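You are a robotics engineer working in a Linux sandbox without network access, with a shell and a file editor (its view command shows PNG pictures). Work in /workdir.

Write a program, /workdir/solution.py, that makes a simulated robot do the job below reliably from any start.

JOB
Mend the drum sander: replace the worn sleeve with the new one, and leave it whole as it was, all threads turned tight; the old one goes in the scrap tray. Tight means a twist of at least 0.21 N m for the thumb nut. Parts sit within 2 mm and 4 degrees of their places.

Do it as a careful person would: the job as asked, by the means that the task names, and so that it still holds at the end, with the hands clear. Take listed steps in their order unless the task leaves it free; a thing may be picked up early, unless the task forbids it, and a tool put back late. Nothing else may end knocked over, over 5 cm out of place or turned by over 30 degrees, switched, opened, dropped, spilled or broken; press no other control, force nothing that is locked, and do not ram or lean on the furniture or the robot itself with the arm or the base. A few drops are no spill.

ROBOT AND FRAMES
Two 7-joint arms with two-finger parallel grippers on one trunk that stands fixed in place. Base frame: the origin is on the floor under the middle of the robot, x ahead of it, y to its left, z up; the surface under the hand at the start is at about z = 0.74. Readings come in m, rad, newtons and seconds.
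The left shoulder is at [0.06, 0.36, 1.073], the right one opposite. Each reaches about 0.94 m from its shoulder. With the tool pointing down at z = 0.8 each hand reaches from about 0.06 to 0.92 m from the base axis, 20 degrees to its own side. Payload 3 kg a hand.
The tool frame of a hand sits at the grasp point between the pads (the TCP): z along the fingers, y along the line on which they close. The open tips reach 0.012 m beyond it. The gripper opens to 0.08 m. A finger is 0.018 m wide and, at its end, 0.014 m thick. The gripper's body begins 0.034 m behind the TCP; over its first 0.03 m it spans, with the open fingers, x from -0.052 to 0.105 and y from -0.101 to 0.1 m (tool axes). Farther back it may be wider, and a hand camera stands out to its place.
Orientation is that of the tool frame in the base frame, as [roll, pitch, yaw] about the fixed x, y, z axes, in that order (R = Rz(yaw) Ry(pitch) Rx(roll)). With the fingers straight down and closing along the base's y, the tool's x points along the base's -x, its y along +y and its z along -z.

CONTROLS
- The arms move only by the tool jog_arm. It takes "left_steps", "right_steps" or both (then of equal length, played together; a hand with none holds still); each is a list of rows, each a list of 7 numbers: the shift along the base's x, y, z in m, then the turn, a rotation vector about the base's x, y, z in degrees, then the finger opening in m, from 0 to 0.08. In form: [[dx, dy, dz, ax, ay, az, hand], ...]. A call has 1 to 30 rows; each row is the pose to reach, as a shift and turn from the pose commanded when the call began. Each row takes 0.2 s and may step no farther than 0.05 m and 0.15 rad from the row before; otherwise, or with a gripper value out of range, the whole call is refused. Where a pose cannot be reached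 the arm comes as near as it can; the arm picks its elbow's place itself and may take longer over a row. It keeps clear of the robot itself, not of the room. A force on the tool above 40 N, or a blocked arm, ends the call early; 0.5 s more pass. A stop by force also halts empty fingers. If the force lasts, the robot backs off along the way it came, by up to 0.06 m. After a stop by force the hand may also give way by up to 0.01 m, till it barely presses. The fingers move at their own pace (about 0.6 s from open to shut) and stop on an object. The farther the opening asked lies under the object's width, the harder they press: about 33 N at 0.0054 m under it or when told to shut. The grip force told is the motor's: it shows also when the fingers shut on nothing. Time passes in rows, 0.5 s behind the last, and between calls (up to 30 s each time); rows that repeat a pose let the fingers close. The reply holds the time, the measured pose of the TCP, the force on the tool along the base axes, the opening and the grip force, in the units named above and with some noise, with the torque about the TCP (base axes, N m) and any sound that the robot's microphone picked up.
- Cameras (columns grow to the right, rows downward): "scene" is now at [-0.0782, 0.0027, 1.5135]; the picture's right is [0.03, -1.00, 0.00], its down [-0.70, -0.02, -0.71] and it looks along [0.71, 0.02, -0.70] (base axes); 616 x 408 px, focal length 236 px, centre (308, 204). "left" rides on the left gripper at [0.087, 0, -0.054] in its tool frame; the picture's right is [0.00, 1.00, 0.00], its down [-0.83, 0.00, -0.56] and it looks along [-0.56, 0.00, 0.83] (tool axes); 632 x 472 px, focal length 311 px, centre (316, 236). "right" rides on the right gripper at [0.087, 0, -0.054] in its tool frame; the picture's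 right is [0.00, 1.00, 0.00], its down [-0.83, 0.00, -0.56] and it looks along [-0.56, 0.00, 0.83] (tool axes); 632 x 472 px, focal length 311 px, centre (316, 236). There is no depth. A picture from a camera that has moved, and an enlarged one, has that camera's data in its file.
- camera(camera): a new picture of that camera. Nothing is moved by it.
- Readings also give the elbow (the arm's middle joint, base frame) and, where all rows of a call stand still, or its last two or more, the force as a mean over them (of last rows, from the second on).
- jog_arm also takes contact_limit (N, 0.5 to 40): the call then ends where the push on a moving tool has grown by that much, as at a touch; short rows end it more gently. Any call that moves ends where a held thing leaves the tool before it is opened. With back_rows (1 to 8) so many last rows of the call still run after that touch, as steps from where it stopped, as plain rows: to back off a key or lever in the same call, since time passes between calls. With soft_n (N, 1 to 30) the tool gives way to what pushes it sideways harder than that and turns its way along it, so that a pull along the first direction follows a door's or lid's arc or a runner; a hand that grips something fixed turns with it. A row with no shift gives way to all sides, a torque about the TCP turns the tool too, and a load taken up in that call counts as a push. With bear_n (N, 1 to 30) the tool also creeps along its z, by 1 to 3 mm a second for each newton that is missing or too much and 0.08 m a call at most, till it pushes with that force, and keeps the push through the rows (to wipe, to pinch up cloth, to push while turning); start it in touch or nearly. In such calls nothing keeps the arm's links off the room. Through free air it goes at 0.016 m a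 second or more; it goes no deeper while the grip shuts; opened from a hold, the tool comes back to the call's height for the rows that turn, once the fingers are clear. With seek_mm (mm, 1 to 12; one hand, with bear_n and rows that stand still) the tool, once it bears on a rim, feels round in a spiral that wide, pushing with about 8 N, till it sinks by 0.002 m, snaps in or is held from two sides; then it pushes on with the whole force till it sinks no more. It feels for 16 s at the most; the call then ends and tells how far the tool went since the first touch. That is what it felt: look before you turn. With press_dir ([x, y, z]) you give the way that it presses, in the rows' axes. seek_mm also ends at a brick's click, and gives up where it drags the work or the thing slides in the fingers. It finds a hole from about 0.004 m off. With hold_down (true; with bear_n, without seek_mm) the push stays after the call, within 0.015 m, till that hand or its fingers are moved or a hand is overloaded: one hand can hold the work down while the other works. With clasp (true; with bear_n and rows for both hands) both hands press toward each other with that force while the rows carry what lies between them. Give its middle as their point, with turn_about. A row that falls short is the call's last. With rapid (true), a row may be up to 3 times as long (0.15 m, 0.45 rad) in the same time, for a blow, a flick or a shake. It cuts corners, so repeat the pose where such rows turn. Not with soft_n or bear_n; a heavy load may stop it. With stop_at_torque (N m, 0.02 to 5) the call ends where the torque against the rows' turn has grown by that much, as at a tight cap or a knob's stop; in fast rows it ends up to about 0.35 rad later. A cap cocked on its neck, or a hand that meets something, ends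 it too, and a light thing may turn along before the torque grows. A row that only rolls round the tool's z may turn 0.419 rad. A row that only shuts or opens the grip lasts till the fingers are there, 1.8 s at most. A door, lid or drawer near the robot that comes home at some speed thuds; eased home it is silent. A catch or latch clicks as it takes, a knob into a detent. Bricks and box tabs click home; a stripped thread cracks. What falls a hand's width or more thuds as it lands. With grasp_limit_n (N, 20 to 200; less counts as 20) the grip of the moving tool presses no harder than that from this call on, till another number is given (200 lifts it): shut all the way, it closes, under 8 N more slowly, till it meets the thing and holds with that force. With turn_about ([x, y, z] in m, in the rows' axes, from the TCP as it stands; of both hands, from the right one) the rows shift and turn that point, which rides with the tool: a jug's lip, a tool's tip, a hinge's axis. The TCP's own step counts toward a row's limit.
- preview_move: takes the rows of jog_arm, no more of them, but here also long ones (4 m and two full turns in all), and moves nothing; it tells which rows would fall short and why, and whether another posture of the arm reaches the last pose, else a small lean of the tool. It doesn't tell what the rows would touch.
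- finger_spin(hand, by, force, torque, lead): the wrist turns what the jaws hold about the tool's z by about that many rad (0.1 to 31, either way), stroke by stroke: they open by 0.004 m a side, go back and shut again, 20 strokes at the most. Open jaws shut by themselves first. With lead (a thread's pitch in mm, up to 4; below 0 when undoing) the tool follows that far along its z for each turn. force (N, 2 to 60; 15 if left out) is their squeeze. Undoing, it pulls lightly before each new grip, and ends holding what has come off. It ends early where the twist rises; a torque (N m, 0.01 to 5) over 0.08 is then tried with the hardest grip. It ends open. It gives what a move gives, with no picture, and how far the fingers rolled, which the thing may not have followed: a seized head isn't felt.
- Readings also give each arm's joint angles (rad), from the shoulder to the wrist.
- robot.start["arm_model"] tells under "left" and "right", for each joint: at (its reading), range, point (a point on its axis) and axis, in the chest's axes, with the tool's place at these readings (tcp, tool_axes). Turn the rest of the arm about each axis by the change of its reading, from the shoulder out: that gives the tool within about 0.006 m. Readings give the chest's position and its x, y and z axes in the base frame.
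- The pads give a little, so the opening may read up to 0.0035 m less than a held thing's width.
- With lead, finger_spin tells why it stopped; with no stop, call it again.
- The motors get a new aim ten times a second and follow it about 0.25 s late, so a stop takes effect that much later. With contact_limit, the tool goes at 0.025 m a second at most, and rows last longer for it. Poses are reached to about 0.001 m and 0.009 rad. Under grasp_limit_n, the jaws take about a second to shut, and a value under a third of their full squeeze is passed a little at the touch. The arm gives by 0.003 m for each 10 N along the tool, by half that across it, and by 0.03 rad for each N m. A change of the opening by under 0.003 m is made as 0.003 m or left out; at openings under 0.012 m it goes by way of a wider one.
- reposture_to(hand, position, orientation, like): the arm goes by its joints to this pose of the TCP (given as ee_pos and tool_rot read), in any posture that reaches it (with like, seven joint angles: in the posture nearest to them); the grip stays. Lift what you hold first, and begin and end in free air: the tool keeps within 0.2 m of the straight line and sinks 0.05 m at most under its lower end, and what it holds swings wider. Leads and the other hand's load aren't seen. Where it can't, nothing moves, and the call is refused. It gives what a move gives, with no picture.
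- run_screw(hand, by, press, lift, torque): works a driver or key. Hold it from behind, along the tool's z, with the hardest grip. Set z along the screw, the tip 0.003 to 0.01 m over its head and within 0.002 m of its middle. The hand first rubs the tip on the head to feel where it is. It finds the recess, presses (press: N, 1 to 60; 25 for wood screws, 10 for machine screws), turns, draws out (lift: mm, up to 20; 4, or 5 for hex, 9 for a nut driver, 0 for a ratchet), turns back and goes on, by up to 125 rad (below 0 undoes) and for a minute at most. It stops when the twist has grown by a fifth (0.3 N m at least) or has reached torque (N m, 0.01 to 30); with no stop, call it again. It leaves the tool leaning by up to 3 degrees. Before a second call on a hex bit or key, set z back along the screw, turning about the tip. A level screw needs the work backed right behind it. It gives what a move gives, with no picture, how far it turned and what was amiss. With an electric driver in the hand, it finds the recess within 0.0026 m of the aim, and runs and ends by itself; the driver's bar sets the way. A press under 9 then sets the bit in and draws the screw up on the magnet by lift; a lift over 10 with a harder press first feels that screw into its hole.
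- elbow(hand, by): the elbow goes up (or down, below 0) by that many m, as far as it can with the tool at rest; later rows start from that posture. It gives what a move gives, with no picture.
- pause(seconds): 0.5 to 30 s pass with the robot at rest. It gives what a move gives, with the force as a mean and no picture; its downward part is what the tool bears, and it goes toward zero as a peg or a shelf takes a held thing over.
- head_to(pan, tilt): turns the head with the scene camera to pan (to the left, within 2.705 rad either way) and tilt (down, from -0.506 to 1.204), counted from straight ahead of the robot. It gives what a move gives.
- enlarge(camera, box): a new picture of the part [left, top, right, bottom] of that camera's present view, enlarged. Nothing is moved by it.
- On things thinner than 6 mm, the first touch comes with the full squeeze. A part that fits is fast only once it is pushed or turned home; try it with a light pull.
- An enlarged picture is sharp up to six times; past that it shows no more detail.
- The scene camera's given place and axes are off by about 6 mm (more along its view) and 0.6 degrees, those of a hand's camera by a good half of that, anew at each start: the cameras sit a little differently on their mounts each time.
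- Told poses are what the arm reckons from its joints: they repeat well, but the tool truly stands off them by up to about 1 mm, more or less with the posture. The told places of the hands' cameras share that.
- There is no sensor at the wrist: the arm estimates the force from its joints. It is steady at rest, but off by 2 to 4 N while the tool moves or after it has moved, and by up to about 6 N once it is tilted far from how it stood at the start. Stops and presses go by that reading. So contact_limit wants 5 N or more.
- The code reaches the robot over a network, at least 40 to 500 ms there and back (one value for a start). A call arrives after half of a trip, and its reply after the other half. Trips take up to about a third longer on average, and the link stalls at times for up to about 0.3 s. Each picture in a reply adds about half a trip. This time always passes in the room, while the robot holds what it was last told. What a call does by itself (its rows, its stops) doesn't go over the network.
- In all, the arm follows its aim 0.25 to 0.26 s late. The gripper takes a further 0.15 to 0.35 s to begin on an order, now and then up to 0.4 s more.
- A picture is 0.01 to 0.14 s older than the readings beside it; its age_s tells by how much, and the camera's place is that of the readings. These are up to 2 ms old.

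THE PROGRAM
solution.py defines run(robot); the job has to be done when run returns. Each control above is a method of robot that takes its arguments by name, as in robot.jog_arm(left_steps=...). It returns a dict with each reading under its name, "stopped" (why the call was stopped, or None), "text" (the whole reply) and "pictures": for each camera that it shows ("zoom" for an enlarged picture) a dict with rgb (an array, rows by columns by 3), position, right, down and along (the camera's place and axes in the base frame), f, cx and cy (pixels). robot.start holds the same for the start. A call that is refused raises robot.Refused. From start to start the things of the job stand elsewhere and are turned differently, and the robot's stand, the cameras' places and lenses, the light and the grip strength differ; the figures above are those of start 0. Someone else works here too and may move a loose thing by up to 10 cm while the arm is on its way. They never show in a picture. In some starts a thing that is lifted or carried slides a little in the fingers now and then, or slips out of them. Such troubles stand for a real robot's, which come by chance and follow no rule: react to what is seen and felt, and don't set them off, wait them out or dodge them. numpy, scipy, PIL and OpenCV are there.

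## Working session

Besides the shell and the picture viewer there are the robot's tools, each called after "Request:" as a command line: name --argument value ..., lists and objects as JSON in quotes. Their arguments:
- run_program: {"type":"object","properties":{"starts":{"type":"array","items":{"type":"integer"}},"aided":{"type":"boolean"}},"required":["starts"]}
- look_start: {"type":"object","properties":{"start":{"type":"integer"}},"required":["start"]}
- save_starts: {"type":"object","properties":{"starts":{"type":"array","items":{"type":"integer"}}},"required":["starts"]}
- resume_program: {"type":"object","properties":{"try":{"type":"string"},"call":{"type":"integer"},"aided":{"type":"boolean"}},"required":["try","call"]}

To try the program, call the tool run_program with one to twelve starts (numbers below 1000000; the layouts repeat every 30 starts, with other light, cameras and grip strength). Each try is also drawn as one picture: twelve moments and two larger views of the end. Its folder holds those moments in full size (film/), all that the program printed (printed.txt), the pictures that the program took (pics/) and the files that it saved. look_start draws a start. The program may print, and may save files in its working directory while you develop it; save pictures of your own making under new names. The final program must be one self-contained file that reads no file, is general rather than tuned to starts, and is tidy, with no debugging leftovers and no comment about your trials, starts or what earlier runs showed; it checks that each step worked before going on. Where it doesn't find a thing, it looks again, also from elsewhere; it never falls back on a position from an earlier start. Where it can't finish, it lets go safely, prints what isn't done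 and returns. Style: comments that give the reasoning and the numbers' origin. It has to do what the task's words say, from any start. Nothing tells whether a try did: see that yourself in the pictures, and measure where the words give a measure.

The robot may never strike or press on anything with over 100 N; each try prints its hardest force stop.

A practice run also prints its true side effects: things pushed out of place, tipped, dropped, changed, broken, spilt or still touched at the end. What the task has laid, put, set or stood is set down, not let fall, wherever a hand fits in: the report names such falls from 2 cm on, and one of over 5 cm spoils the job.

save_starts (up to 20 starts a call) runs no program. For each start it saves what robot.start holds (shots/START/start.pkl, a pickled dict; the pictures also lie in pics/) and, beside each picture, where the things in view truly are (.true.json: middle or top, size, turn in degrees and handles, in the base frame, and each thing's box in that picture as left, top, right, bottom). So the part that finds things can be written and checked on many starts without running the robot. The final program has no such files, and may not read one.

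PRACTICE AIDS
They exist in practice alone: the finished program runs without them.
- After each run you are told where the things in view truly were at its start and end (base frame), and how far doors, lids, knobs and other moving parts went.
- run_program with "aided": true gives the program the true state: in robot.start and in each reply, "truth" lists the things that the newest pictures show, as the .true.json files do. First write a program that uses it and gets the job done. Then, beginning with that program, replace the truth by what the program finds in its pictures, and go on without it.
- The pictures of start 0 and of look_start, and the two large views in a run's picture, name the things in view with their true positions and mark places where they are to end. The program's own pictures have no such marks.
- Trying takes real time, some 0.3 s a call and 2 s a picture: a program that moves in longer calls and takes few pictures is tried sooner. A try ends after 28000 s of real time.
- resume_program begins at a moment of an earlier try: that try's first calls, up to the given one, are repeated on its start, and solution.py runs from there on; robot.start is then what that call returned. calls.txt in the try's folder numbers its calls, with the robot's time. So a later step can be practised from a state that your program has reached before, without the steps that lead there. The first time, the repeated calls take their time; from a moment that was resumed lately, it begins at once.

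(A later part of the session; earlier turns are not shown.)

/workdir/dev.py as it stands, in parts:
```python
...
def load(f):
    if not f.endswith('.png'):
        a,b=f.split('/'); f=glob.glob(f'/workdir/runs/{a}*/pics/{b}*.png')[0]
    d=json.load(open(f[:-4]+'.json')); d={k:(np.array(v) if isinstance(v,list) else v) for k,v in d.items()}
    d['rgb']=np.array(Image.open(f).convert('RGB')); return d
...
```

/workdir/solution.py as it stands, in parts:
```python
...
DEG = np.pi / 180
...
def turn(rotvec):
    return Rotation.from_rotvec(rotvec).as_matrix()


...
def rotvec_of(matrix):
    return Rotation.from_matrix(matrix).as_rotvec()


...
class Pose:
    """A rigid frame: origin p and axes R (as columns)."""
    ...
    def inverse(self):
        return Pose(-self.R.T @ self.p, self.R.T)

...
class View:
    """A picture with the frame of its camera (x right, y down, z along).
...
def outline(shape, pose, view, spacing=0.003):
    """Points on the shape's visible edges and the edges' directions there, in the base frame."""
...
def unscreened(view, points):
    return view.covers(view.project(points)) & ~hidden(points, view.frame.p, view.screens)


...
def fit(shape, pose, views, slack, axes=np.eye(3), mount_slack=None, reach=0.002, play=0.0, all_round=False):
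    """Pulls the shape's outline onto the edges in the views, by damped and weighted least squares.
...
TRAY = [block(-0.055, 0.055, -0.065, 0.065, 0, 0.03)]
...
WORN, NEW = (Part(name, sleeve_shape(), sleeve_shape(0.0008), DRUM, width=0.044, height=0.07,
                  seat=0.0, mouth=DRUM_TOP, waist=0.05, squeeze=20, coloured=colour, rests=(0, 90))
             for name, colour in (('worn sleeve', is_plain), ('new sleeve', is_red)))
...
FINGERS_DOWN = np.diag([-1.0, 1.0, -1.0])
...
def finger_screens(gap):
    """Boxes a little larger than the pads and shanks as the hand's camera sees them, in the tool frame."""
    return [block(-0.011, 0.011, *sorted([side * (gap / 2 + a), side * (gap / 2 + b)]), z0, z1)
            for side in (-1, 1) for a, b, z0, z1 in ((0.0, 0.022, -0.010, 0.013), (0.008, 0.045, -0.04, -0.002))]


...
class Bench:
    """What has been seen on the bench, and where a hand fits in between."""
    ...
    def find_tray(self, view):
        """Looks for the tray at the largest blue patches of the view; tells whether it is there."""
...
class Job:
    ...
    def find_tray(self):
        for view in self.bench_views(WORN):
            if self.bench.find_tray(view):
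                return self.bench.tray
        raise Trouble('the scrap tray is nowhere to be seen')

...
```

View /workdir/pics/m337_tray.png

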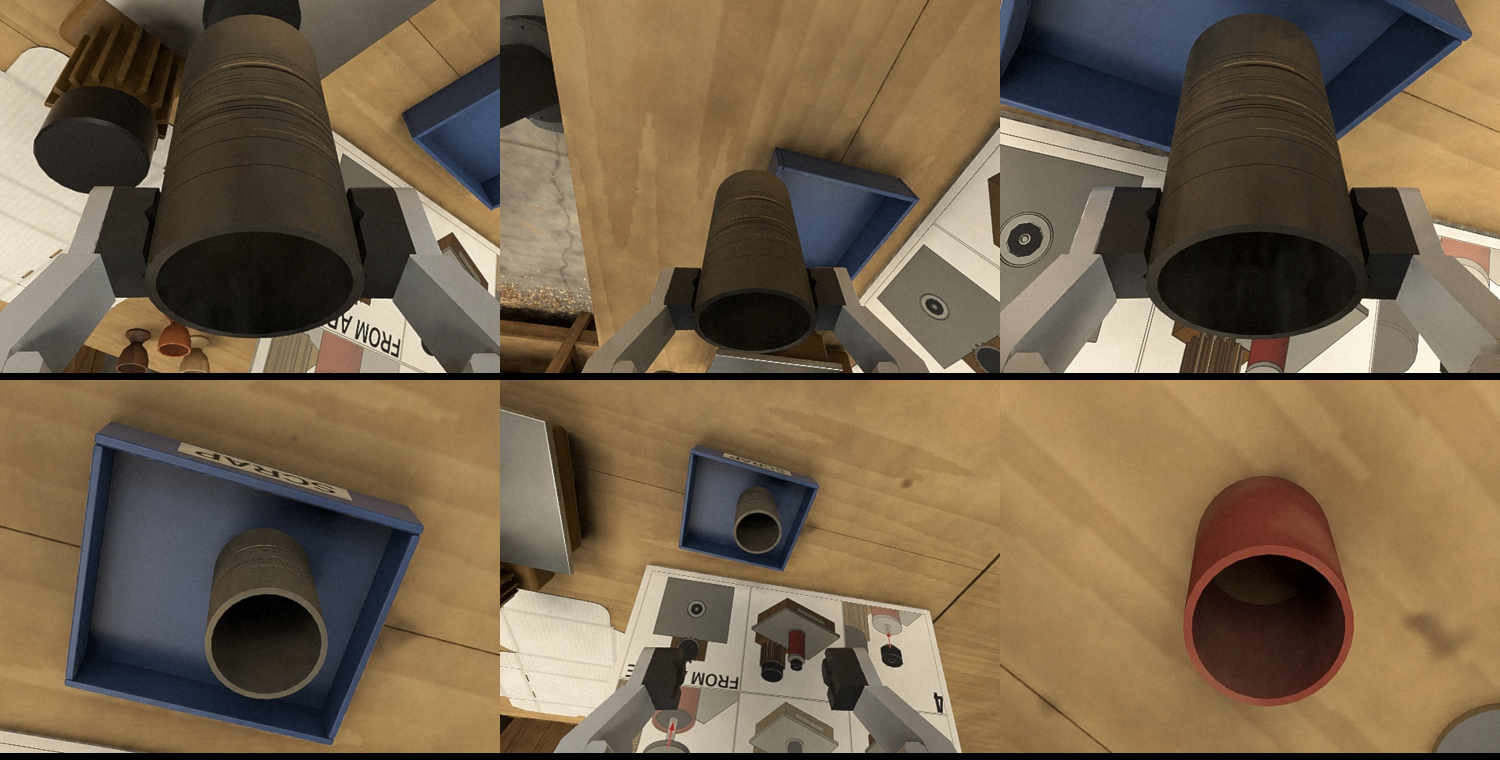

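```bash
cd /workdir && cat runs/048_start337/pics/138_right.json | head -40; sed -n 1,345p solution.py
```

```text
{"position": [0.5768, 0.3026, 0.9152], "right": [0.9652, 0.2613, 0.0033], "down": [0.2141, -0.798, 0.5634], "along": [0.1499, -0.5431, -0.8262], "f": 311.2, "cx": 316.0, "cy": 236.0, "age_s": 0.096}"""Changes the sleeve of the drum sander.

The thumb nut and the clamp washer come off and are laid aside, the worn sleeve goes into the scrap
tray, and the new sleeve, the washer and the nut go on, in the order that the sander's leaflet shows.

The bores pass the spindle with 0.4 mm to spare, while the cameras' told places are several mm off.
So each hand first measures its own camera's place, and everything is located by fitting the outline
of a solid model to the edges in enlarged pictures. Each step begins by looking where its part is;
so the same step also recovers a part that was moved, has slid in the fingers or has fallen.

Lengths are in m and angles in rad, unless they are named otherwise.
"""
from contextlib import suppress
from dataclasses import dataclass
from functools import lru_cache
from itertools import islice, product
from typing import Callable

import cv2
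import numpy as np
from scipy.linalg import eigvalsh
from scipy.ndimage import maximum_filter1d
from scipy.spatial.transform import Rotation

UP = np.array([0.0, 0.0, 1.0])
DEG = np.pi / 180


# ---------------------------------------------------------------- Frames and solids

def turn(rotvec):
    return Rotation.from_rotvec(rotvec).as_matrix()


def tipped(tilt, heading):
    return turn(heading * UP) @ turn([0, tilt, 0])


def rotvec_of(matrix):
    return Rotation.from_matrix(matrix).as_rotvec()


def unit(v):
    return v / (np.linalg.norm(v, axis=-1, keepdims=True) + 1e-12)


def wrapped(angle, period=2 * np.pi):
    return (angle + period / 2) % period - period / 2


def bend(source, target):
    """The shortest rotation vector that turns one unit vector into the other."""
    axis = np.cross(source, target)
    return unit(axis) * np.arctan2(np.linalg.norm(axis), source @ target)


def angle_between(a, b):
    return np.arccos(np.clip(a @ b, -1, 1))


class Pose:
    """A rigid frame: origin p and axes R (as columns)."""

    def __init__(self, p=(0, 0, 0), R=np.eye(3)):
        self.p, self.R = np.array(p, float), np.array(R, float)

    def __mul__(self, other):
        return Pose(self.outward(other.p), self.R @ other.R)

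    def inverse(self):
        return Pose(-self.R.T @ self.p, self.R.T)

    def outward(self, points):
        return np.asarray(points) @ self.R.T + self.p

    def inward(self, points):
        return (np.asarray(points) - self.p) @ self.R

    def shifted(self, by):
        return Pose(self.p + by, self.R)

    def is_near(self, other, distance, angle):
        return np.linalg.norm(other.p - self.p) < distance and np.linalg.norm(rotvec_of(other.R @ self.R.T)) < angle


class Prism:
    """A convex upright solid; a round one has many sides. A shape is a list of prisms.

    drawn names the edges that show on the real thing: its top, its foot and its silhouette's sides.
    """

    def __init__(self, corners, z0, z1, bore=0.0, drawn='top foot side'):
        self.corners, self.z0, self.z1 = np.array(corners, float), z0, z1
        self.bore, self.drawn = bore, drawn.split()
        self.facing = unit((np.roll(self.corners, -1, 0) - self.corners) @ [[0, -1], [1, 0]])
        self.normals = np.vstack([np.c_[self.facing, np.zeros(len(self.facing))], UP, -UP])
        self.limits = np.r_[np.sum(self.facing * self.corners, 1), z1, -z0]
        self.box = np.array([[*self.corners.min(0), z0], [*self.corners.max(0), z1]])

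    def distance(self, points, most):
        """A lower bound on the points' distance from the solid, below 0 inside it, and no more than most."""
        near = points[np.all(np.abs(points - self.box.mean(0)) < np.ptp(self.box, axis=0) / 2 + most, 1)]
        return (near @ self.normals.T - self.limits).max(1).min(initial=most)

    def lines(self, eye):
        """The edges as pairs of end points, hidden ones included."""
        rings = [self.corners] + ([circle(self.bore)] if self.bore else [])
        levels = [z for name, z in (('foot', self.z0), ('top', self.z1)) if name in self.drawn]
        lines = [([*a, z], [*b, z]) for r in rings for a, b in zip(r, np.roll(r, -1, 0)) for z in levels]
        if 'side' in self.drawn:
            front = np.sum((eye[:2] - self.corners) * self.facing, 1) > 0
            lines += [([*c, self.z0], [*c, self.z1]) for c in self.corners[front != np.roll(front, 1)]]
        return np.array(lines).reshape(-1, 2, 3)

    def hides(self, points, eye):
        """Whether the sight lines from the points to the eye pass through the solid."""
        room, rate = self.limits - 0.0001 - points @ self.normals.T, (eye - points) @ self.normals.T
        crossing = room / np.where(np.abs(rate) < 1e-12, 1e-12, rate)
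        enters = np.where(rate < 0, crossing, 0).max(1).clip(min=0)
        return enters < np.where(rate >= 0, crossing, 1).min(1).clip(max=1)


def ring(radius, sides):
    """Corners of a polygon whose sides' middles lie on the circle."""
    angle = (np.arange(sides) + 0.5) * 2 * np.pi / sides
    return radius / np.cos(np.pi / sides) * np.c_[np.cos(angle), np.sin(angle)]


def circle(radius):
    return ring(radius, 48 if radius > 0.01 else 20)


def cylinder(radius, z0, z1, at=(0, 0), **more):
    return Prism(circle(radius) + at, z0, z1, **more)


def block(x0, x1, y0, y1, z0, z1, **more):
    return Prism([(x0, y0), (x1, y0), (x1, y1), (x0, y1)], z0, z1, **more)


def hull(shape, pose, margin=0.0):
    """Points that enclose the shape with a margin all round."""
    corners = pose.outward([[*c, z] for solid in shape for c in solid.corners for z in (solid.z0, solid.z1)])
    return np.vstack([corners + margin * way for way in np.r_[np.eye(3), -np.eye(3)]]) if margin else corners


def hidden(points, eye, things):
    """Which points the things (pairs of shape and pose) hide from the eye."""
    behind = np.zeros(len(points), bool)
    for shape, pose in things:
        for solid in shape:
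            behind |= solid.hides(pose.inward(points), pose.inward(eye))
    return behind


def grid(half_sizes, step):
    lines = [np.arange(-round(h / step), round(h / step) + 1) * step for h in half_sizes]
    return np.stack(np.meshgrid(*lines), -1).reshape(-1, len(lines))


# ---------------------------------------------------------------- Finding shapes in pictures

class View:
    """A picture with the frame of its camera (x right, y down, z along).

    mount corrects the camera's told frame; screens are known things that may stand in the way.
    """

    def __init__(self, picture, mount=Pose(), screens=()):
        axes = np.column_stack([picture['right'], picture['down'], picture['along']])
        self.told = Pose(picture['position'], turn(rotvec_of(axes)))
        self.frame = self.told * mount
        self.f = picture['f']
        self.centre = np.array([picture['cx'], picture['cy']]) - 0.5
        self.rgb = cv2.GaussianBlur(np.asarray(picture['rgb'], np.float32), (0, 0), 1.0)
        self.size = np.array(self.rgb.shape[1::-1])
        self.screens = list(screens)
        self.fields = {}

    def project(self, points):
        q = self.frame.inward(points)
        return self.centre + self.f * q[..., :2] / q[..., 2:].clip(min=0.01)

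    def on_level(self, pixels, z):
        rays = np.c_[(pixels - self.centre) / self.f, np.ones(len(pixels))] @ self.frame.R.T
        return self.frame.p + rays * (z - self.frame.p[2]) / rays[:, 2:].clip(max=-0.01)

    def covers(self, pixels, margin=2):
        return np.all((pixels > margin) & (pixels < self.size - 1 - margin), -1)

    def pixel_size(self, point):
        return max(self.frame.inward(point)[2], 0.01) / self.f

    def box_around(self, points):
        """The part of the picture to enlarge so that it shows the points; sharp up to six times."""
        pixels = self.project(points)
        low, high = pixels.min(0), pixels.max(0)
        half = self.size / 2 * np.clip(np.max((high - low) / self.size), 1 / 6, 0.9)
        middle = np.clip((low + high) / 2, half, self.size - half)
        return [int(round(v)) for v in (*(middle - half), *(middle + half))]

    def edge_field(self, width):
        """The doubled angle of the colour gradient as a vector of length below 1.

        Doubling makes light-to-dark and dark-to-light alike, and the length saturates at a contrast
        of a few percent, so that neither the light nor the colour cast matters.
        """
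        width = max(1, round(width))
        if width not in self.fields:
            smooth = cv2.GaussianBlur(self.rgb, (0, 0), 0.6 * width)
            gx, gy = (cv2.Sobel(smooth, -1, *d) * width / 8 for d in ((1, 0), (0, 1)))
            xx, xy, yy = (gx * gx).sum(2), (gx * gy).sum(2), (gy * gy).sum(2)
            faint = (1.0 + 0.02 * smooth.mean(2)) ** 2
            self.fields[width] = np.dstack([xx - yy, 2 * xy]) / (xx + yy + faint)[..., None]
        return self.fields[width]


def sample(image, pixels):
    return cv2.remap(image, pixels.astype(np.float32), None, cv2.INTER_LINEAR)


def outline(shape, pose, view, spacing=0.003):
    """Points on the shape's visible edges and the edges' directions there, in the base frame."""
    eye = pose.inward(view.frame.p)
    lines = np.vstack([solid.lines(eye) for solid in shape])
    spans = lines[:, 1] - lines[:, 0]
    counts = np.rint(np.linalg.norm(spans, axis=1) / spacing).astype(int).clip(min=1)
    share = np.concatenate([(np.arange(n) + 0.5) / n for n in counts])
    spans = np.repeat(spans, counts, 0)
    points = np.repeat(lines[:, 0], counts, 0) + share[:, None] * spans
    seen = ~np.any([solid.hides(points, eye) for solid in shape], 0)
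    return pose.outward(points[seen]), unit(spans[seen]) @ pose.R.T


def unscreened(view, points):
    return view.covers(view.project(points)) & ~hidden(points, view.frame.p, view.screens)


def normals_at(view, points, directions):
    return unit(view.project(points + 1e-4 * directions) - view.project(points)) @ [[0, 1], [-1, 0]]


def nearest_edges(view, pixels, normals, reach):
    """For each pixel: how far along its normal the likeliest edge lies, and how clear that is (0 to 1)."""
    steps = np.arange(-reach - 2, reach + 3)
    line = pixels[:, None] + steps[None, :, None] * normals[:, None]
    sideways = (normals @ [[0, 1], [-1, 0]])[:, None]
    profile = np.mean([sample(view.rgb, (line + s * sideways).clip(0, view.size - 1)) for s in (-2, 0, 2)], 0)
    slope = np.linalg.norm(profile[:, 2:] - profile[:, :-2], axis=2)
    before, here, after = slope[:, :-2], slope[:, 1:-1], slope[:, 2:]
    contrast = here / (2.0 + 0.03 * profile[:, 2:-2].mean(2)) * (here >= before) * (here >= after)
    best = np.argmax(np.log1p(contrast ** 2) * np.exp(-(steps[2:-2] / reach) ** 2), 1)
    before, here, after, contrast = (a[np.arange(len(best)), best] for a in (before, here, after, contrast))
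    between = 0.5 * (after - before) / (2 * here - before - after + 1e-6)
    return best - reach + between.clip(-0.5, 0.5), contrast ** 2 / (1 + contrast ** 2)


def weakest_share(on_edge, normals):
    """The share of an outline that lies on edges, counted in the direction in which it is least."""
    return eigvalsh(normals.T @ (on_edge[:, None] * normals), normals.T @ normals + 1e-9 * np.eye(2))[0]


def fit(shape, pose, views, slack, axes=np.eye(3), mount_slack=None, reach=0.002, play=0.0, all_round=False):
    """Pulls the shape's outline onto the edges in the views, by damped and weighted least squares.

    slack tells how far the pose may be off: three shifts along the axes, three turns about its own.
    With mount_slack the camera's place on its mount is fitted as well, and the views are corrected.
    Returns the pose and its match: the share of the outline that lies on a clear edge, within 1.5 px
    or, for a shape of several parts, within the play between them. Much of a small outline can lie
    along the straight edges of anything; with all_round, edges of every direction have to bear it out.
    """
    free = 6 if mount_slack is None else 12
    prior = 1 / np.r_[slack, mount_slack if mount_slack is not None else []] ** 2
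    moved = np.zeros(free)
    for narrowing in (1, 1, 0.7, 0.5, 0.3, 0.2, 0.1, 0.1):
        matrix, pull, matches = np.diag(prior), -prior * moved, []
        for view in views:
            points, directions = outline(shape, pose, view, 0.002)
            seen = unscreened(view, points)
            if seen.sum() <= 0.4 * len(seen):  # A small piece of an outline matches anywhere.
                return pose, 0.0
            points, directions = points[seen], directions[seen]
            normals = normals_at(view, points, directions)
            pixel = view.pixel_size(points.mean(0))
            tolerance = max(1.5, play / pixel)
            span = round(max(2 * tolerance, reach * narrowing / pixel))
            miss, clear = nearest_edges(view, view.project(points), normals, span)
            # How fast each point crosses its edge as the pose, or the camera, shifts and turns.
            q = view.frame.inward(points)
            rate = view.f / q[:, 2:] * np.c_[normals, -np.sum(normals * q[:, :2], 1) / q[:, 2]]
            in_base = rate @ view.frame.R.T
            turning = np.cross(points - pose.p, in_base) @ pose.R
            rows = np.c_[in_base @ axes, turning, -rate, -np.cross(q, rate)][:, :free]
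            weight = clear / (1 + (miss / (0.35 * span)) ** 2) ** 2 / span ** 2
            matrix += rows.T @ (weight[:, None] * rows)
            pull += rows.T @ (weight * miss)
            on_edge = clear * (np.abs(miss) < tolerance)
            matches.append(min(on_edge.mean(), weakest_share(on_edge, normals) + 0.15 if all_round else 1))
        step = np.linalg.solve(matrix, pull)
        moved += step
        pose = Pose(pose.p + axes @ step[:3], pose.R @ turn(step[3:6]))
        if free == 12:
            for view in views:
                view.frame = view.frame * Pose(step[6:9], turn(step[9:]))
    return pose, float(np.mean(matches))


def sweep(shape, pose, view, shifts, step, all_round=False):
    """How well the shape's outline lies along edges of the view, for each shift of the pose."""
    points, directions = outline(shape, pose, view, 0.004)
    normals = normals_at(view, points, directions)
    doubled = np.c_[normals[:, 0] ** 2 - normals[:, 1] ** 2, 2 * normals[:, 0] * normals[:, 1]]
    field = view.edge_field(0.7 * step / view.pixel_size(pose.p))
    along = np.einsum('knc,nc->kn', sample(field, view.project(points + shifts[:, None])), doubled)
    one_sided = np.linalg.norm(along @ (doubled - doubled.mean(0)), axis=1) / len(points)
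    return along.mean(1) - all_round * one_sided


def peaks(scores, places, apart, count):
    """Indices of the best scores whose places are apart from each other."""
    scores, found = scores.copy(), []
    while len(found) < count and scores.max() > 0:
        found.append(np.argmax(scores))
        scores[np.linalg.norm(places - places[found[-1]], axis=1) < apart] = 0
    return found


def locate(shape, guesses, view, spread, slack, axes=np.eye(3), step=0.0015, count=4, **how):
    """The best pose within spread of any of the guesses, and its match."""
    shifts = grid(spread, step) @ axes.T
    scores = np.array([sweep(shape, guess, view, shifts, step) for guess in guesses])
    best = peaks(scores.max(0), shifts, 2.5 * step, count)
    starts = [guesses[scores[:, i].argmax()].shifted(shifts[i]) for i in best]
    fits = [fit(shape, start, [view], slack, axes, reach=1.3 * step, **how) for start in starts]
    return max(fits, key=lambda result: result[1], default=(guesses[0], 0.0))


# ---------------------------------------------------------------- The sander and its parts
# Sizes are measured in enlarged pictures. The sander's frame lies on the spindle's axis at the
# sleeve's seat, with x toward the motor; a part's frame lies on its axis at its lower face.

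BENCH_Z = 0.74          # As the task gives it; the hands then feel the true height.
SEAT = 0.056            # The seat's height over the bench.
TABLE_TOP = -0.004
DRUM_TOP = 0.069
```

```bash
cd /workdir && sed -n 345,800p solution.py; cat build.sh
```

```text
DRUM_TOP = 0.069
STUD_TOP = 0.091
NUT_TOP = 0.095
TRAY_FLOOR = 0.004
PLAY = 0.0005           # How far a part may sit off the spindle's axis.
SPARE = 0.014           # The fingers open this much wider than a part.
PITCH = 1.25            # mm: the stud is 8 mm thick, and this is the pitch of M8.
# N m: the 0.21 asked for, plus the 0.14 by which the wrist's estimate wanders. From about 0.4 on, the
# pads skate over the nut's corners.
TIGHT = 0.35

# A hand camera matches a true part with 0.75 and more, and wood grain or shadows with under 0.5.
# The sander has faint edges, grey on grey, but so many that a false place stays under 0.35.
FAIR = 0.45
GOOD = 0.6
SURE = 0.75


def sleeve_shape(squash=0.0):
    oval = [1, 1 - squash / 0.0441]
    return [Prism(circle(0.02205) * oval, 0, 0.07), Prism(circle(0.0198) * oval, 0, 0.07, drawn='top foot')]


def washer_shape(z=0.0):
    return [cylinder(0.02293, z, z + 0.005, bore=0.0044)]


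def nut_shape(z=0.0):
    """A ten-sided knob on a round collar; the collar belongs downward."""
    return [Prism(ring(0.0152, 10), z + 0.006, z + 0.02, bore=0.0042), cylinder(0.009, z, z + 0.006, bore=0.0042)]


def spun(pose):
    """The pose at three turns within one facet of the nut."""
    return [pose * Pose(R=turn(angle * DEG * UP)) for angle in (0, 12, -12)]


STUD = [cylinder(0.00395, 0.075, 0.0895, drawn='side'), cylinder(0.003, 0.0895, STUD_TOP, drawn='top')]
FLANGE = [cylinder(0.0249, TABLE_TOP, 0, drawn='top')]
DRUM = [cylinder(0.0194, 0, 0.064, drawn='side foot'), cylinder(0.017, 0.064, DRUM_TOP, drawn='top')] + FLANGE + STUD
HOUSING = [block(-0.08, 0.08, -0.095, 0.095, -0.01, TABLE_TOP, drawn='top'),
           block(-0.07, 0.07, -0.085, 0.085, -SEAT, -0.01, drawn=''),
           cylinder(0.027, -SEAT, 0.072, at=(0.103, 0), drawn='top')]
STACK = sleeve_shape() + washer_shape(0.07) + nut_shape(0.075)
MOTOR_FINS = [cylinder(0.033, -SEAT, 0.05, at=(0.103, 0))]
# Boxes round the two leaflets that stand on easels behind the sander, left and right of it.
LEAFLETS = [block(0.06, 0.33, 0.17, 0.62, -SEAT, 0.21), block(0.09, 0.30, -0.62, -0.175, -SEAT, 0.21)]
# Places in the sander's frame, the same on its other side, that its table and drum hide from afar.
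HIDING_PLACES = ((-0.095, 0.045), (-0.05, 0.11), (0.03, 0.11), (0.1, 0.07), (0.045, 0.02))
TRAY = [block(-0.055, 0.055, -0.065, 0.065, 0, 0.03)]
TRAY_WALLS = ([block(x, x + 0.004, -0.065, 0.065, 0, 0.03) for x in (-0.055, 0.051)]
              + [block(-0.055, 0.055, y, y + 0.004, 0, 0.03) for y in (-0.065, 0.061)])


# Colours only tell where to look. In the wooden bench red is at most 1.5 times green, and blue lower still.
def is_red(rgb):
    return rgb[..., 0] > 1.7 * rgb[..., 1]


def is_blue(rgb):
    return (rgb[..., 2] > 1.3 * rgb[..., 0] + 3) & (rgb[..., 2] > 1.1 * rgb[..., 1])


def is_plain(rgb):
    return ~is_red(rgb) & ~is_blue(rgb)


def is_dark(rgb):
    return (rgb[..., 0] < 0.75 * np.percentile(rgb[..., 0], 70)) & is_plain(rgb)


@dataclass(frozen=True, eq=False)
class Part:
    name: str
    shape: list
    gripped: list       # Its shape between the shut fingers.
    beneath: list       # The spindle without this part and those above it.
    width: float
    height: float
    seat: float         # The height of its lower face on the spindle.
    mouth: float        # The height at which it enters the spindle.
    waist: float        # The height on the part at which the pads take it.
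    squeeze: float      # N
    coloured: Callable
    rests: tuple        # The tilts, in degrees, at which it comes to rest on a flat top.

    @property
    def sided(self):
        """Only the nut has facets and an upper end; the others are alike all round and either way up."""
        return self is NUT

    def spins(self, pose):
        return spun(pose) if self.sided else [pose]

    def middle(self, pose):
        return pose.outward(self.height / 2 * UP)

    def ends_up(self, pose):
        """The poses that stand for this one, leaving out a mere upside-down twin."""
        twin = pose * Pose(self.height * UP, turn([0, np.pi, 0]))
        return [pose] if self.sided else [p for p in (pose, twin) if p.R[2, 2] > -0.2]

    def opening(self, pose, tool):
        """How wide the fingers have to be to go round the part."""
        return np.ptp(hull(self.shape, pose) @ tool.R[:, 1]) + SPARE

    def resting(self, R):
        """The part in this attitude, with its middle over the origin and its lowest point at z = 0."""
        pose = Pose(R=R)
        return pose.shifted([*-self.middle(pose)[:2], -hull(self.shape, pose)[:, 2].min()])


NUT = Part('thumb nut', nut_shape(), nut_shape(), DRUM + sleeve_shape() + washer_shape(0.07), width=0.032, height=0.02,
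           seat=0.075, mouth=STUD_TOP, waist=0.013, squeeze=35, coloured=is_dark, rests=(0, 180, 90, 45))
WASHER = Part('clamp washer', washer_shape(), washer_shape(), DRUM + sleeve_shape(), width=0.046, height=0.005,
              seat=0.07, mouth=STUD_TOP, waist=0.0025, squeeze=35, coloured=is_plain, rests=(0,))
# A sleeve is a card tube. The least grip, 20 N, makes it 0.8 mm narrower, which is all its play on the
# drum; a harder one leaves a dent. It is taken deep in the fingers, so that it can slide and stay held.
WORN, NEW = (Part(name, sleeve_shape(), sleeve_shape(0.0008), DRUM, width=0.044, height=0.07,
                  seat=0.0, mouth=DRUM_TOP, waist=0.05, squeeze=20, coloured=colour, rests=(0, 90))
             for name, colour in (('worn sleeve', is_plain), ('new sleeve', is_red)))
SLEEVES = (WORN, NEW)


# ---------------------------------------------------------------- One hand

FINGERS_DOWN = np.diag([-1.0, 1.0, -1.0])
TIP = 0.012             # The fingertips beyond the TCP.
PALM = 0.03             # How far a thing may reach behind the TCP: the gripper's body begins at 0.034.
WIDEST = 0.08
REACH = 0.715           # From shoulder to wrist, a little short of the straight arm of the arm model.
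STRIKE_SAFE = 0.01      # A downward row: in the 0.25 s that a stop takes, it adds under 45 N to the 40 N.
# Turns toward the robot's middle, in degrees: what the last joint allows, and about the middle of that.
WORK_YAW = 45
YAWS = sorted(range(-75, 196, 15), key=lambda yaw: abs(yaw - WORK_YAW))


class Trouble(Exception):
    """A step did not work."""


class OutOfReach(Trouble):
    """The arm came only near a pose."""


def down(yaw):
    return turn(yaw * UP) @ FINGERS_DOWN


def lean_and_yaw(R):
    lean = bend(-UP, R[:, 2])
    return lean, rotvec_of(turn(-lean) @ R @ FINGERS_DOWN)[2]


def finger_screens(gap):
    """Boxes a little larger than the pads and shanks as the hand's camera sees them, in the tool frame."""
    return [block(-0.011, 0.011, *sorted([side * (gap / 2 + a), side * (gap / 2 + b)]), z0, z1)
            for side in (-1, 1) for a, b, z0, z1 in ((0.0, 0.022, -0.010, 0.013), (0.008, 0.045, -0.04, -0.002))]


def on_boxes(boxes, spacing):
    """Points on the faces of boxes, each given by its ranges in x, y and z."""
    points = []
    for box in boxes:
        lines = [np.linspace(a, b, int(abs(b - a) / spacing) + 2) for a, b in box]
        filled = np.stack(np.meshgrid(*lines), -1).reshape(-1, 3)
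        points.append(filled[np.isclose(filled[:, :, None], box).any((1, 2))])
    return np.vstack(points)


@lru_cache
def gripper_points(gap):
    """The gripper's body, camera and fingers in the tool frame, by the sizes the task gives."""
    boxes = [((-0.052, 0.04), (-0.101, 0.101), (-0.11, -0.032)), ((0.04, 0.105), (-0.03, 0.03), (-0.11, -0.032))]
    for side in (-1, 1):
        boxes += [((-0.009, 0.009), (side * gap / 2, side * (gap / 2 + 0.015)), (-0.005, TIP)),
                  ((-0.01, 0.01), (side * gap / 2, side * (gap / 2 + 0.03)), (-0.034, -0.012))]
    return on_boxes(boxes, 0.009)


# Boxes round the last three joints of the arm model, in the tool frame turned till x faces the shoulder.
WRIST_POINTS = on_boxes([((-0.06, 0.06), (-0.065, 0.065), (-0.3, -0.11)),
                         ((0.03, 0.16), (-0.13, 0.13), (-0.3, -0.145))], 0.025)


class Hand:
    """An arm with its gripper and camera. Poses are those of the tool in the base frame."""

    def __init__(self, robot, side, readings):
        self.robot, self.side, self.readings = robot, side, readings
        self.inward = 1 if side == 'right' else -1
        self.shoulder = np.array([0.06, -0.36 * self.inward, 1.073])
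        self.aim = self.pose            # The commanded pose, from which rows count.
        self.opening = min(self.gap, WIDEST)
        self.part = None                # What the fingers were shut on,
        self.held = None                # and its pose in the tool frame.
        self.mount = Pose()
        self.lens = View(robot.camera(camera=side)['pictures'][side])
        self.camera = self.pose.inverse() * self.lens.told

    @property
    def pose(self):
        return Pose(self.readings[self.side + '_ee_pos'],
                    Rotation.from_euler('xyz', self.readings[self.side + '_tool_rot']).as_matrix())

    @property
    def gap(self):
        return self.readings[self.side + '_finger_gap']

    def upright(self, degrees=0):
        """Fingers down, turned by so much toward the robot's middle."""
        return down(degrees * DEG * self.inward)

    def note(self, reply):
        self.readings.update(reply)
        return reply['stopped']

    def rows(self, poses):
        rows, before = [], np.zeros(3)
        for pose in poses:
            turned = rotvec_of(pose.R @ self.aim.R.T)
            # Past half a turn the rotation vector has to go on growing, not flip over.
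            before = min((turned, turned - 2 * np.pi * unit(turned)), key=lambda v: np.linalg.norm(v - before))
            rows.append([*map(float, pose.p - self.aim.p), *map(float, before / DEG), self.opening])
        return {self.side + '_steps': rows}

    def jog(self, poses, **options):
        """Goes through the poses; returns why it ended early, or None."""
        for first in range(0, len(poses), 30):
            some = poses[first:first + 30]
            stopped = self.note(self.robot.jog_arm(**self.rows(some), **options))
            if not stopped and np.linalg.norm(self.pose.p - some[-1].p) > 0.01:
                self.aim = self.pose
                raise OutOfReach(f'the {self.side} hand falls short of a pose')
            if stopped:
                self.aim = self.pose
                return stopped
            self.aim = some[-1]
        return None

    def way(self, goal, step):
        """Poses on the straight way to the goal, eased at both ends and within the limits of a row."""
        (lean0, yaw0), (lean1, yaw1) = lean_and_yaw(self.aim.R), lean_and_yaw(goal.R)
        # Of the two ways round, take the one that ends nearer the middle of the last joint's range, at -0.785.
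        to_middle = self.inward * (self.readings[self.side + '_joint angles'][6] + 0.785)
        swing = to_middle + wrapped(yaw1 - yaw0 - to_middle)
        turning = abs(swing) + np.linalg.norm(lean1 - lean0)
        count = int(max(np.linalg.norm(goal.p - self.aim.p) / step, turning / 0.105)) + 1
        time = np.arange(1, count + 1) / count
        return [Pose(self.aim.p + s * (goal.p - self.aim.p), turn(lean0 + s * (lean1 - lean0)) @ down(yaw0 + s * swing))
                for s in time - 0.3 * np.sin(2 * np.pi * time) / (2 * np.pi)]

    def stretch(self, pose):
        """From the shoulder to the wrist, which the arm model has 0.207 behind the TCP and 0.088 aside."""
        x, y, z = pose.inward(self.shoulder)
        return np.hypot(np.hypot(x, y) - 0.088, z + 0.207)

    def points(self, pose, gap):
        """Points on the gripper and the wrist when the tool is at this pose."""
        x, y, _ = pose.inward(self.shoulder)
        return pose.outward(np.vstack([gripper_points(gap), WRIST_POINTS @ turn(np.arctan2(y, x) * UP).T]))

    def within_reach(self, pose):
        """The pose, drawn level toward the shoulder as far as the arm needs."""
        home = unit((self.shoulder - pose.p) * [1, 1, 0])
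        return pose.shifted(1.2 * home * max(0, self.stretch(pose) - REACH + 0.002))

    def reaches(self, goal, z):
        """Whether the joints allow the way over to the goal at height z and down to it."""
        above = Pose([*goal.p[:2], z], goal.R)
        if max(self.stretch(above), self.stretch(goal)) > REACH:
            return False
        poses = self.way(above, 0.05)[::-4][::-1] + [goal]
        text = self.robot.preview_move(**self.rows(poses))['text']
        return 'fall short' not in text

    def follow(self, poses):
        """Goes through free air and comes to rest; any stop on the way is trouble."""
        if max(map(self.stretch, poses)) > REACH + 0.005:
            raise OutOfReach(f'a pose is beyond the reach of the {self.side} hand')
        stopped = self.jog(poses + poses[-1:])
        if stopped:
            raise Trouble(stopped)

    def move(self, goal, step=0.025):
        self.follow(self.way(goal, step))

    def feel(self, z, limit, step=0.002, along=UP):
        """Goes straight to height z unless something pushes back with limit newtons; tells whether it did."""
        shift = (z - self.aim.p[2]) * along / along[2]
        count = int(np.linalg.norm(shift) / step) + 1
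        stopped = self.jog([self.aim.shifted(shift * (i + 1) / count) for i in range(count)], contact_limit=limit)
        if stopped and 'left the tool' in stopped:
            raise Trouble(stopped)
        return bool(stopped)

    def lower(self, z, limit, step=0.002):
        """Goes down till the hand bears on something expected at height z; returns how far above z that was.

        The force reading drifts by up to 4 N in motion, so an early stop counts only when a second push
        gets no farther. It aims 4 mm lower, as the arm gives 3 mm for each 10 N.
        """
        last = np.inf
        while self.feel(z - 0.004, limit, step) and z + 0.002 < self.pose.p[2] < last - 0.001:
            last = self.pose.p[2]
        return self.pose.p[2] - z

    def touch(self, depth):
        """The height at which the fingertips meet something, felt twice alike."""
        lowest, last = self.aim.p[2] - depth, np.inf
        for _ in range(6):
            if not self.feel(lowest, 6, 0.001):
                break
            if abs(self.pose.p[2] - last) < 0.0008:
                return self.pose.p[2] - TIP
            last = self.pose.p[2]
            self.move(self.aim.shifted(0.002 * UP))
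        raise Trouble('nothing was felt under the hand')

    def settle(self, goal):
        """Takes up the millimetre by which the arm may stop short of a pose."""
        for _ in range(3):
            miss = goal.p - self.pose.p
            if np.linalg.norm(miss) < 0.0005:
                break
            self.jog([self.aim.shifted(0.7 * miss)] * 2)

    def shut(self, part, pose):
        self.opening, self.part, self.held = 0.0, part, self.pose.inverse() * pose
        self.jog([self.aim] * 3, grasp_limit_n=part.squeeze)
        self.check_held()

    def check_held(self):
        # The pads give, so the gap reads up to 3.5 mm under the part's width.
        if self.gap < 0.01 or (self.holds_across() and not -0.005 < self.gap - self.part.width < 0.003):
            raise Trouble(f'the {self.part.name} is not in the fingers')

    def release(self):
        self.opening, self.part = min(max(self.part.width, self.gap) + SPARE, WIDEST), None
        self.jog([self.aim] * 3)

    def spin(self, **how):
        """Turns the nut; tells whether the torque was reached. The jaws end open, unless the nut has come off."""
        why = self.note(self.robot.finger_spin(hand=self.side, **how))
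        self.aim = self.pose
        self.opening = 0.0 if self.readings[self.side + '_grip_force'] > 5 else float(np.clip(self.gap, 0, WIDEST))
        return 'torque asked' in (why or '')

    def look(self, around=None, past_load=True):
        """A picture, enlarged to the points around if they are given."""
        screens = [(finger_screens(self.gap), self.pose)]
        if self.part and past_load:
            screens.append((self.part.shape, self.pose * self.held))
        if around is None:
            return View(self.robot.camera(camera=self.side)['pictures'][self.side], self.mount, screens)
        self.lens.frame = self.pose * self.camera * self.mount
        reply = self.robot.enlarge(camera=self.side, box=self.lens.box_around(around))
        return View(reply['pictures']['zoom'], self.mount, screens)

    def see_load(self):
        """Measures anew how the part sits in the fingers; tells whether it could be made out.

        Between the pads a part can only slide along the tool's x and z and swing about its y.
        """
        self.check_held()
        if not self.holds_across():
            return False
        part, tool = self.part, self.pose
        for swings, out, spread, step in (([0], 0.0, 0.006, 0.001), (range(-48, 49, 8), 0.012, 0.02, 0.002)):
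            guesses = [tool * Pose(out * UP, turn([0, swing * DEG, 0])) * squared(self.held) for swing in swings]
            view = self.look(np.vstack([hull(part.shape, guess, spread) for guess in guesses]), past_load=False)
            slack = [0.005, 0.001, 0.005, 0.01, 0.2, 1.0 if part.sided else 1e-6]
            pose, match = locate(part.gripped, [spin for guess in guesses for spin in part.spins(guess)], view,
                                 [spread, step, spread], slack, tool.R, step)
            if match > GOOD:
                self.held = squared(tool.inverse() * pose)
                return True
        return False

    def holds_across(self):
        return abs(self.held.R[1, 2]) < 0.15

    def holds_straight(self):
        """Whether the part is upright in the fingers, and not about to leave them at their tips."""
        return angle_between(self.held.R[:, 2], -UP) < 12 * DEG and self.held.p[2] < self.part.waist + 0.022


def squared(held):
    """A round part's pose in the tool frame, spun about its axis till its y lies along the tool's."""
    axis = held.R[:, 2]
    x = unit(np.cross([0, 1, 0], axis))
    return Pose(held.p, np.column_stack([x, np.cross(axis, x), axis]))


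# ---------------------------------------------------------------- What stands where

class Bench:
    """What has been seen on the bench, and where a hand fits in between."""

    def __init__(self, sander):
        self.sander = sander
        self.tray = None
        self.loose = {}     # The poses of the parts that lie on the bench.

    @property
    def z(self):
        return self.sander.p[2] - SEAT

    @property
    def clear_z(self):
        """Where the fingertips pass 2 cm over the tallest that can be there: a sleeve on top of the drum."""
        return self.sander.p[2] + DRUM_TOP + NEW.height + TIP + 0.02

    @property
    def area(self):
        """The middle and half sizes of the working area, which begins at the bench's edge 0.24 before the spindle."""
        return self.sander.p - [0.015, 0, SEAT], [0.22, 0.58]

    def in_tray(self, points):
        return self.tray is not None and np.all(np.abs(self.tray.inward(points)[..., :2]) < [0.051, 0.061], -1)

    def level(self, part, points):
        """The height of what the part would lie on under each point."""
        x, y, _ = self.sander.inward(points).T
        z = np.where((np.abs(x) < 0.08) & (np.abs(y) < 0.095), TABLE_TOP, -SEAT)
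        z = np.where(np.hypot(x, y) < 0.022, max(part.seat, DRUM_TOP), z)
        return self.sander.p[2] + z + TRAY_FLOOR * self.in_tray(points)

    def others(self, part):
        """The things in the working area while this part is handled."""
        things = [(other.shape, pose) for other, pose in self.loose.items() if other is not part]
        things.append((HOUSING + MOTOR_FINS + part.beneath, self.sander))
        return things + ([(TRAY_WALLS, self.tray)] if self.tray else [])

    def room(self, hand, tool, part, floor, opening=None):
        """How far the open hand keeps from all that rises over the floor; below 0 where it meets anything."""
        points = hand.points(tool, opening or part.width + SPARE)
        if points[:, 2].min() < self.z - 0.001:
            return -1.0
        room = 0.02     # More than this is no safer.
        for shape, pose in self.others(part) + [(LEAFLETS, self.sander)]:
            inside = pose.inward(points)
            for solid in shape:
                distance = solid.distance(inside, 0.02)
                if distance < -0.001 or (distance < room and hull([solid], pose)[:, 2].max() > floor + 0.002):
                    room = min(room, distance)
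        return room

    def passes_leaflets(self, hand, way):
        swept = np.vstack([hand.points(Pose([*pose.p[:2], self.z], pose.R), 0.06) for pose in way])
        return all(leaflet.distance(self.sander.inward(swept), 0.01) > 0.003 for leaflet in LEAFLETS)

    def low_way(self, hand, way):
        """The way, raised to pass 12 mm over all things but no higher, since a part that falls far rolls far."""
        way = [hand.aim] + way
        load = hull(hand.part.shape, hand.held, hand.part.height / 5)   # A long part can slide and still be held.
#!/bin/bash
cd /workdir
if [ "$1" = final ]; then cat src/vision.py src/parts.py src/hand.py src/bench.py src/job.py | grep -v '#DEV' > solution.py
else cat src/vision.py src/parts.py src/hand.py src/bench.py src/job.py src/devlog.py $1 > solution.py; fi
python -c "import ast;ast.parse(open('solution.py').read())"
```

```bash
cd /workdir && cmp solution.py final_043.py && cat > t20.py <<'E'
import json,sys,numpy as np
from PIL import Image
import solution as S
from solution import *
def pic(p):
    d=json.load(open(p+'.json')); d['rgb']=np.array(Image.open(p+'.png').convert('RGB')); return d
d='runs/048_start337/pics/'
CAM=Pose([0.087,0,-0.054],turn(rotvec_of(np.column_stack([[0,1,0],[-0.83,0,-0.56],[-0.56,0,0.83]]))))
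for n,held in (('138_right',1),('149_right',0)):
    v=View(pic(d+n)); tool=v.told*CAM.inverse()
    v.screens=[(finger_screens(0.043 if held else 0.058),tool)]
    if held: v.screens.append((WORN.shape,tool*Pose([0,0,0.061],FINGERS_DOWN)))
    b=Bench(Pose([0.7,-0.105,0.796]))
    ok=b.find_tray(v)
    print(n,ok,b.tray and (b.tray.p.round(4),(rotvec_of(b.tray.R)/DEG).round(1)))
    slack=[0.01,0.01,0.001,1e-3,1e-3,0.2]
    true=Pose([0.67,0.165,0.74])
    p,m=fit(TRAY,true,[v],slack,reach=0.004)
    print('  from truth',p.p.round(4),(rotvec_of(p.R)/DEG).round(1),round(m,2),'unscreened',unscreened(v,outline(TRAY,true,v)[0]).mean().round(2))
    if ok: print('  found match',fit(TRAY,b.tray,[v],slack)[1],'unscreened',unscreened(v,outline(TRAY,b.tray,v)[0]).mean().round(2))
E
python3 t20.py; sed -n 800,925p solution.py
```

```text
138_right True (array([0.663 , 0.1738, 0.7402]), array([  0. ,   0. , -90.1]))
  from truth [0.6694 0.1637 0.7401] [ 0.   0.  -0.2] 0.89 unscreened 0.46
  found match 0.8555993437767029 unscreened 0.51
149_right True (array([0.671 , 0.1674, 0.7398]), array([ 0. ,  0. , -0.1]))
  from truth [0.6708 0.164  0.7397] [0.  0.  0.1] 0.67 unscreened 1.0
  found match 0.8484506011009216 unscreened 1.0
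        load = hull(hand.part.shape, hand.held, hand.part.height / 5)   # A long part can slide and still be held.
        solids = [hull([solid], pose, 0.012) for shape, pose in self.others(hand.part) for solid in shape]
        heights = []
        for pose in way:
            points = np.vstack([hand.points(pose, hand.part.width), pose.outward(load)])
            floor = np.full(len(points), self.z + 0.012)
            for corners in solids:
                over = np.all((points > corners.min(0))[:, :2] & (points < corners.max(0))[:, :2], 1)
                floor[over] = floor[over].clip(min=corners[:, 2].max())
            heights.append(pose.p[2] + np.max(floor - points[:, 2]))
        # It is up one row early and down one row late, and does not dip in between.
        heights = maximum_filter1d(heights, 3)
        heights[[0, -1]] = np.maximum(heights[[0, -1]], [way[0].p[2], way[-1].p[2]])
        heights = np.minimum(np.maximum.accumulate(heights), np.maximum.accumulate(heights[::-1])[::-1])
        poses = [hand.aim]
        for pose, z in zip(way, heights):
            last = poses[-1]
            stair = last if z > last.p[2] else pose
            levels = np.linspace(last.p[2], z, int(abs(z - last.p[2]) / STRIKE_SAFE) + 2)[1:-1]
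            poses += [Pose([*stair.p[:2], level], stair.R) for level in levels] + [Pose([*pose.p[:2], z], pose.R)]
        return poses[1:]

    def viewpoint(self, hand, part, point, used):
        """The upright hand over the point, turned so that it has room, a free view, and not one of those used."""
        around = point + grid([part.width / 2, part.width / 2, 0], 0.002)

        def merit(tool):
            load = [(hand.part.shape, tool * hand.held)] if hand.part else []
            blocked = hidden(around, (tool * hand.camera).p, self.others(part) + load).mean()
            stale = any(tool.is_near(other, 0.15, 70 * DEG) for other in used)
            return self.room(hand, tool, part, self.z) - 0.015 * max(blocked, 0.5 * stale)
        above = np.array([*point[:2], point[2] + hand.held.p[2] + 0.03 if hand.part else self.clear_z])
        return max((hand.within_reach(Pose(above, hand.upright(yaw)) * Pose([back, 0, 0]))
                    for back in (0, 0.1) for yaw in YAWS), key=merit)

    def grasps(self, hand, part, lying, leans=(0, 10, 20, 30, 40, 45), swings=range(0, 360, 15), least_room=0.002):
        """Tool poses that take the part, each with the part's pose, the best first.

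        The best hand closes across the part's axis and leans toward its upper end, so that leaning the
        other way will right it. Any other pinch only serves to get it out of a corner.
        """
        floor, found = hull(part.shape, lying)[:, 2].min(), []
        # Off the nut's waist, upward or toward the lean, the hand gets at it close beside the sander's table.
        offsets = [(0, 0), (0, 0.006), (0.008, 0)] if part is NUT else [(0, 0)]
        for pose, swing, lean, about, (out, lift) in product(part.ends_up(lying), swings, np.radians(leans),
                                                             (0, np.pi), offsets):
            axis = pose.R[:, 2]
            heading = np.arctan2(axis[1], axis[0]) + swing * DEG
            R = tipped(lean, heading) @ down(about)
            rough = abs(R[:, 1] @ axis) > 0.12
            # The middle of the pads lies 3 mm beyond the TCP; their lowest corner stays 0.5 mm off the floor.
            place = (part.middle(pose) if rough else pose.outward(part.waist * UP)) - 0.003 * R[:, 2]
            place[2] = max(place[2], floor + 0.0005 + TIP * np.cos(lean) + 0.009 * np.sin(lean)) + lift
            tool = Pose(place + out * tipped(0, heading)[:, 0], R)
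            opening = round(part.opening(pose, tool), 3)
            yaw = 60 + wrapped(hand.inward * (heading + about) / DEG - 60, 360)
            if opening < WIDEST + 0.007 and min(YAWS) - 1 < yaw < max(YAWS) + 1:
                room = min(self.room(hand, tool * Pose(-back * UP), part, floor, min(opening, WIDEST))
                           for back in (0, 0.04))
                if room > least_room:
                    # 5 degrees askew in the fingers weigh as much as 9 mm less room; the yaw only breaks ties.
                    cost = angle_between(axis, -R[:, 2]) - 10 * room + 30 * (out + lift) + abs(yaw - WORK_YAW) / 2000
                    found.append(((rough, cost), tool, pose))
        return [(tool, pose) for _, tool, pose in sorted(found, key=lambda grasp: grasp[0])]

    def landings(self, hand, places):
        """Tool poses that set the held part down at one of the places, each with the part's pose.

        Upright comes first, then tilts from which the part settles upright by itself; by their sizes the
        sleeves topple at 32 degrees and the nut at 37. Failing that it is laid on its side, such that a
        leaning hand can take it again, or else as it was taken.
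        """
        part, grip = hand.part, hand.held.inverse()
        tilts = (0, 10, -10, 20, -20, 26, -26, 90, -90, 100, -100, 110, -110, 115, -115) if hand.holds_across() else ()
        as_taken = turn(-lean_and_yaw(hand.aim.R)[1] * UP) @ hand.aim.R @ hand.held.R
        for R, on_side in [(tipped(tilt * DEG, 0), abs(tilt) > 45) for tilt in tilts] + [(as_taken, False)]:
            tool = part.resting(R) * grip
            hover = max(0, -hand.points(tool, part.width)[:, 2].min())     # The fingertips may arrive first.
            if angle_between(tool.R[:, 2], -UP) > 52 * DEG or hover > 0.008:
                continue
            for place, yaw in product(places, YAWS):
                pose = part.resting(turn(yaw * DEG * hand.inward * UP) @ R).shifted(place + hover * UP)
                if hand.stretch(pose * grip) > REACH - 0.01 or self.room(hand, pose * grip, part, place[2]) < 0.012:
                    continue
                if not on_side or self.grasps(hand, part, pose, [45], [0], 0.015):
                    yield pose * grip, pose

    def search(self, part, view, middle, spread, step, tilts):
        """The poses in which the view seems to show the part lying about, with their matches, the best first."""
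        view.screens += self.others(part)
        places = middle + grid([*spread, 0], step)
        places[:, 2] = self.level(part, places)
        for other in self.loose.keys() - {part}:
            places = places[np.linalg.norm((places - other.middle(self.loose[other]))[:, :2], axis=1) > 0.015]
        pixels = view.project(places + min(part.height, part.width) / 2 * UP)
        patch = int(np.clip(0.7 * part.width / view.pixel_size(middle), 3, 200))
        tint = cv2.blur(part.coloured(view.rgb).astype(np.float32), (patch, patch))
        columns, rows = pixels.clip(0, view.size - 1).astype(int).T
        places = places[view.covers(pixels) & (tint[rows, columns] > 0.4)]
        # The leaflets count here too, because they bear pictures of the parts.
        places = places[~hidden(places + 0.015 * UP, view.frame.p, view.screens + [(LEAFLETS, self.sander)])]
        if not len(places):
            return []
        # Which edges show depends on the line of sight, so the outline is drawn anew every 12 cm.
        tiles = (places - places.min(0))[:, :2] // 0.12 @ [1, 100]
        found = []
        for tilt in tilts:
            # At any other tilt than those of rest it would have to lean on something, which takes more to believe.
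            doubt = min(0.1, *(abs(tilt - rest) / 150 for rest in part.rests))
            if doubt and any(match > SURE for _, match in found):
                break
            yaws = range(0, 360, 15) if tilt % 180 else (0, 12, 24) if part.sided else (0,)
            guesses = [part.resting(tipped(tilt * DEG, yaw * DEG)) for yaw in yaws]
            scores = np.zeros((len(guesses), len(places)))
            for (row, guess), tile in product(enumerate(guesses), np.unique(tiles)):
                near = places[tiles == tile]
                scores[row, tiles == tile] = sweep(part.shape, guess.shifted(near.mean(0)), view, near - near.mean(0),
                                                   step, all_round=True)
            lift, rock = (0.002, 0.1) if tilt % 180 else (0.0005, 0.003)
            slack = [0.005, 0.005, lift, rock, rock, 1.0 if part.sided else 1e-6]
            for i in peaks(scores.max(0), places, 0.01, 5):
                pose, _ = fit(part.shape, guesses[scores[:, i].argmax()].shifted(places[i]), [view], slack, reach=0.004)
                pose, match = locate(part.shape, part.spins(pose), view, [step, step, 0], slack,
                                     step=step / 2, count=1, all_round=True)
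                found.append((pose, match - doubt))
        found.sort(key=lambda result: -result[1])
```

```bash
cd /workdir && grep -n -A18 "def find_tray" src/bench.py; ls runs | tail -40 | tr '\n' ' '; ls runs/048_start330/pics | grep -E "(left|right).png" | tr '\n' ' '; ls shots | tr '\n' ' '; ls shots/0 shots/0/pics; nproc
```

```text
197:    def find_tray(self, view):
198-        """Looks for the tray at the largest blue patches of the view; tells whether it is there."""
199-        _, labels, stats, _ = cv2.connectedComponentsWithStats(is_blue(view.rgb).astype(np.uint8))
200-        for label in 1 + np.argsort(-stats[1:, cv2.CC_STAT_AREA])[:3]:
201-            middle = np.median(view.on_level(np.argwhere(labels == label)[:, ::-1], self.z + 0.015), 0)
202-            guesses = [Pose([*middle[:2], self.z], turn(yaw * DEG * UP)) for yaw in range(-90, 90, 6)]
203-            slack = [0.01, 0.01, 0.001, 1e-3, 1e-3, 0.2]
204-            pose, _ = locate(TRAY, guesses, view, [0.06, 0.06, 0], slack, step=0.004)
205-            # The walls' inner edges run close beside the outer ones; a finer search tells them apart.
206-            pose, match = locate(TRAY, [pose], view, [0.014, 0.014, 0], slack, step=0.002, count=8)
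207-            dbg('tray', pose.p, rotvec_of(pose.R)[2] / DEG, round(match, 2))  #DEV
208-            if match > GOOD:
209-                self.tray = pose
210-                return True
211-        return False
212-
213-    def bare_places(self, view, point, hands):
214-        """Places that show bare wood for 45 mm around and that the hands reach.
215-
037_start126 037_start127 038_start120 039_start122 040_start122 041_start122 042_start126 043_start218 043_start219 043_start220 043_start221 043_start222 043_start223 043_start224 043_start225 043_start226 043_start227 043_start228 043_start229 044_start228 045_start223 046_start320 046_start321 046_start322 046_start323 046_start324 046_start325 046_start326 046_start327 046_start328 046_start329 047_start321 048_start330 048_start331 048_start332 048_start333 048_start334 048_start335 048_start336 048_start337 000_left.png 000_right.png 001_left.png 002_right.png 011_right.png 033_left.png 155_left.png 165_left.png 0 1 10 11 12 13 14 15 16 17 18 19 2 20 21 22 23 24 25 26 27 28 29 3 4 5 6 7 8 9 shots/0:
pics
start.pkl

shots/0/pics:
000_left.json
000_left.png
000_left.true.json
000_right.json
000_right.png
000_right.true.json
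000_scene.json
000_scene.png
000_scene.true.json
2
```

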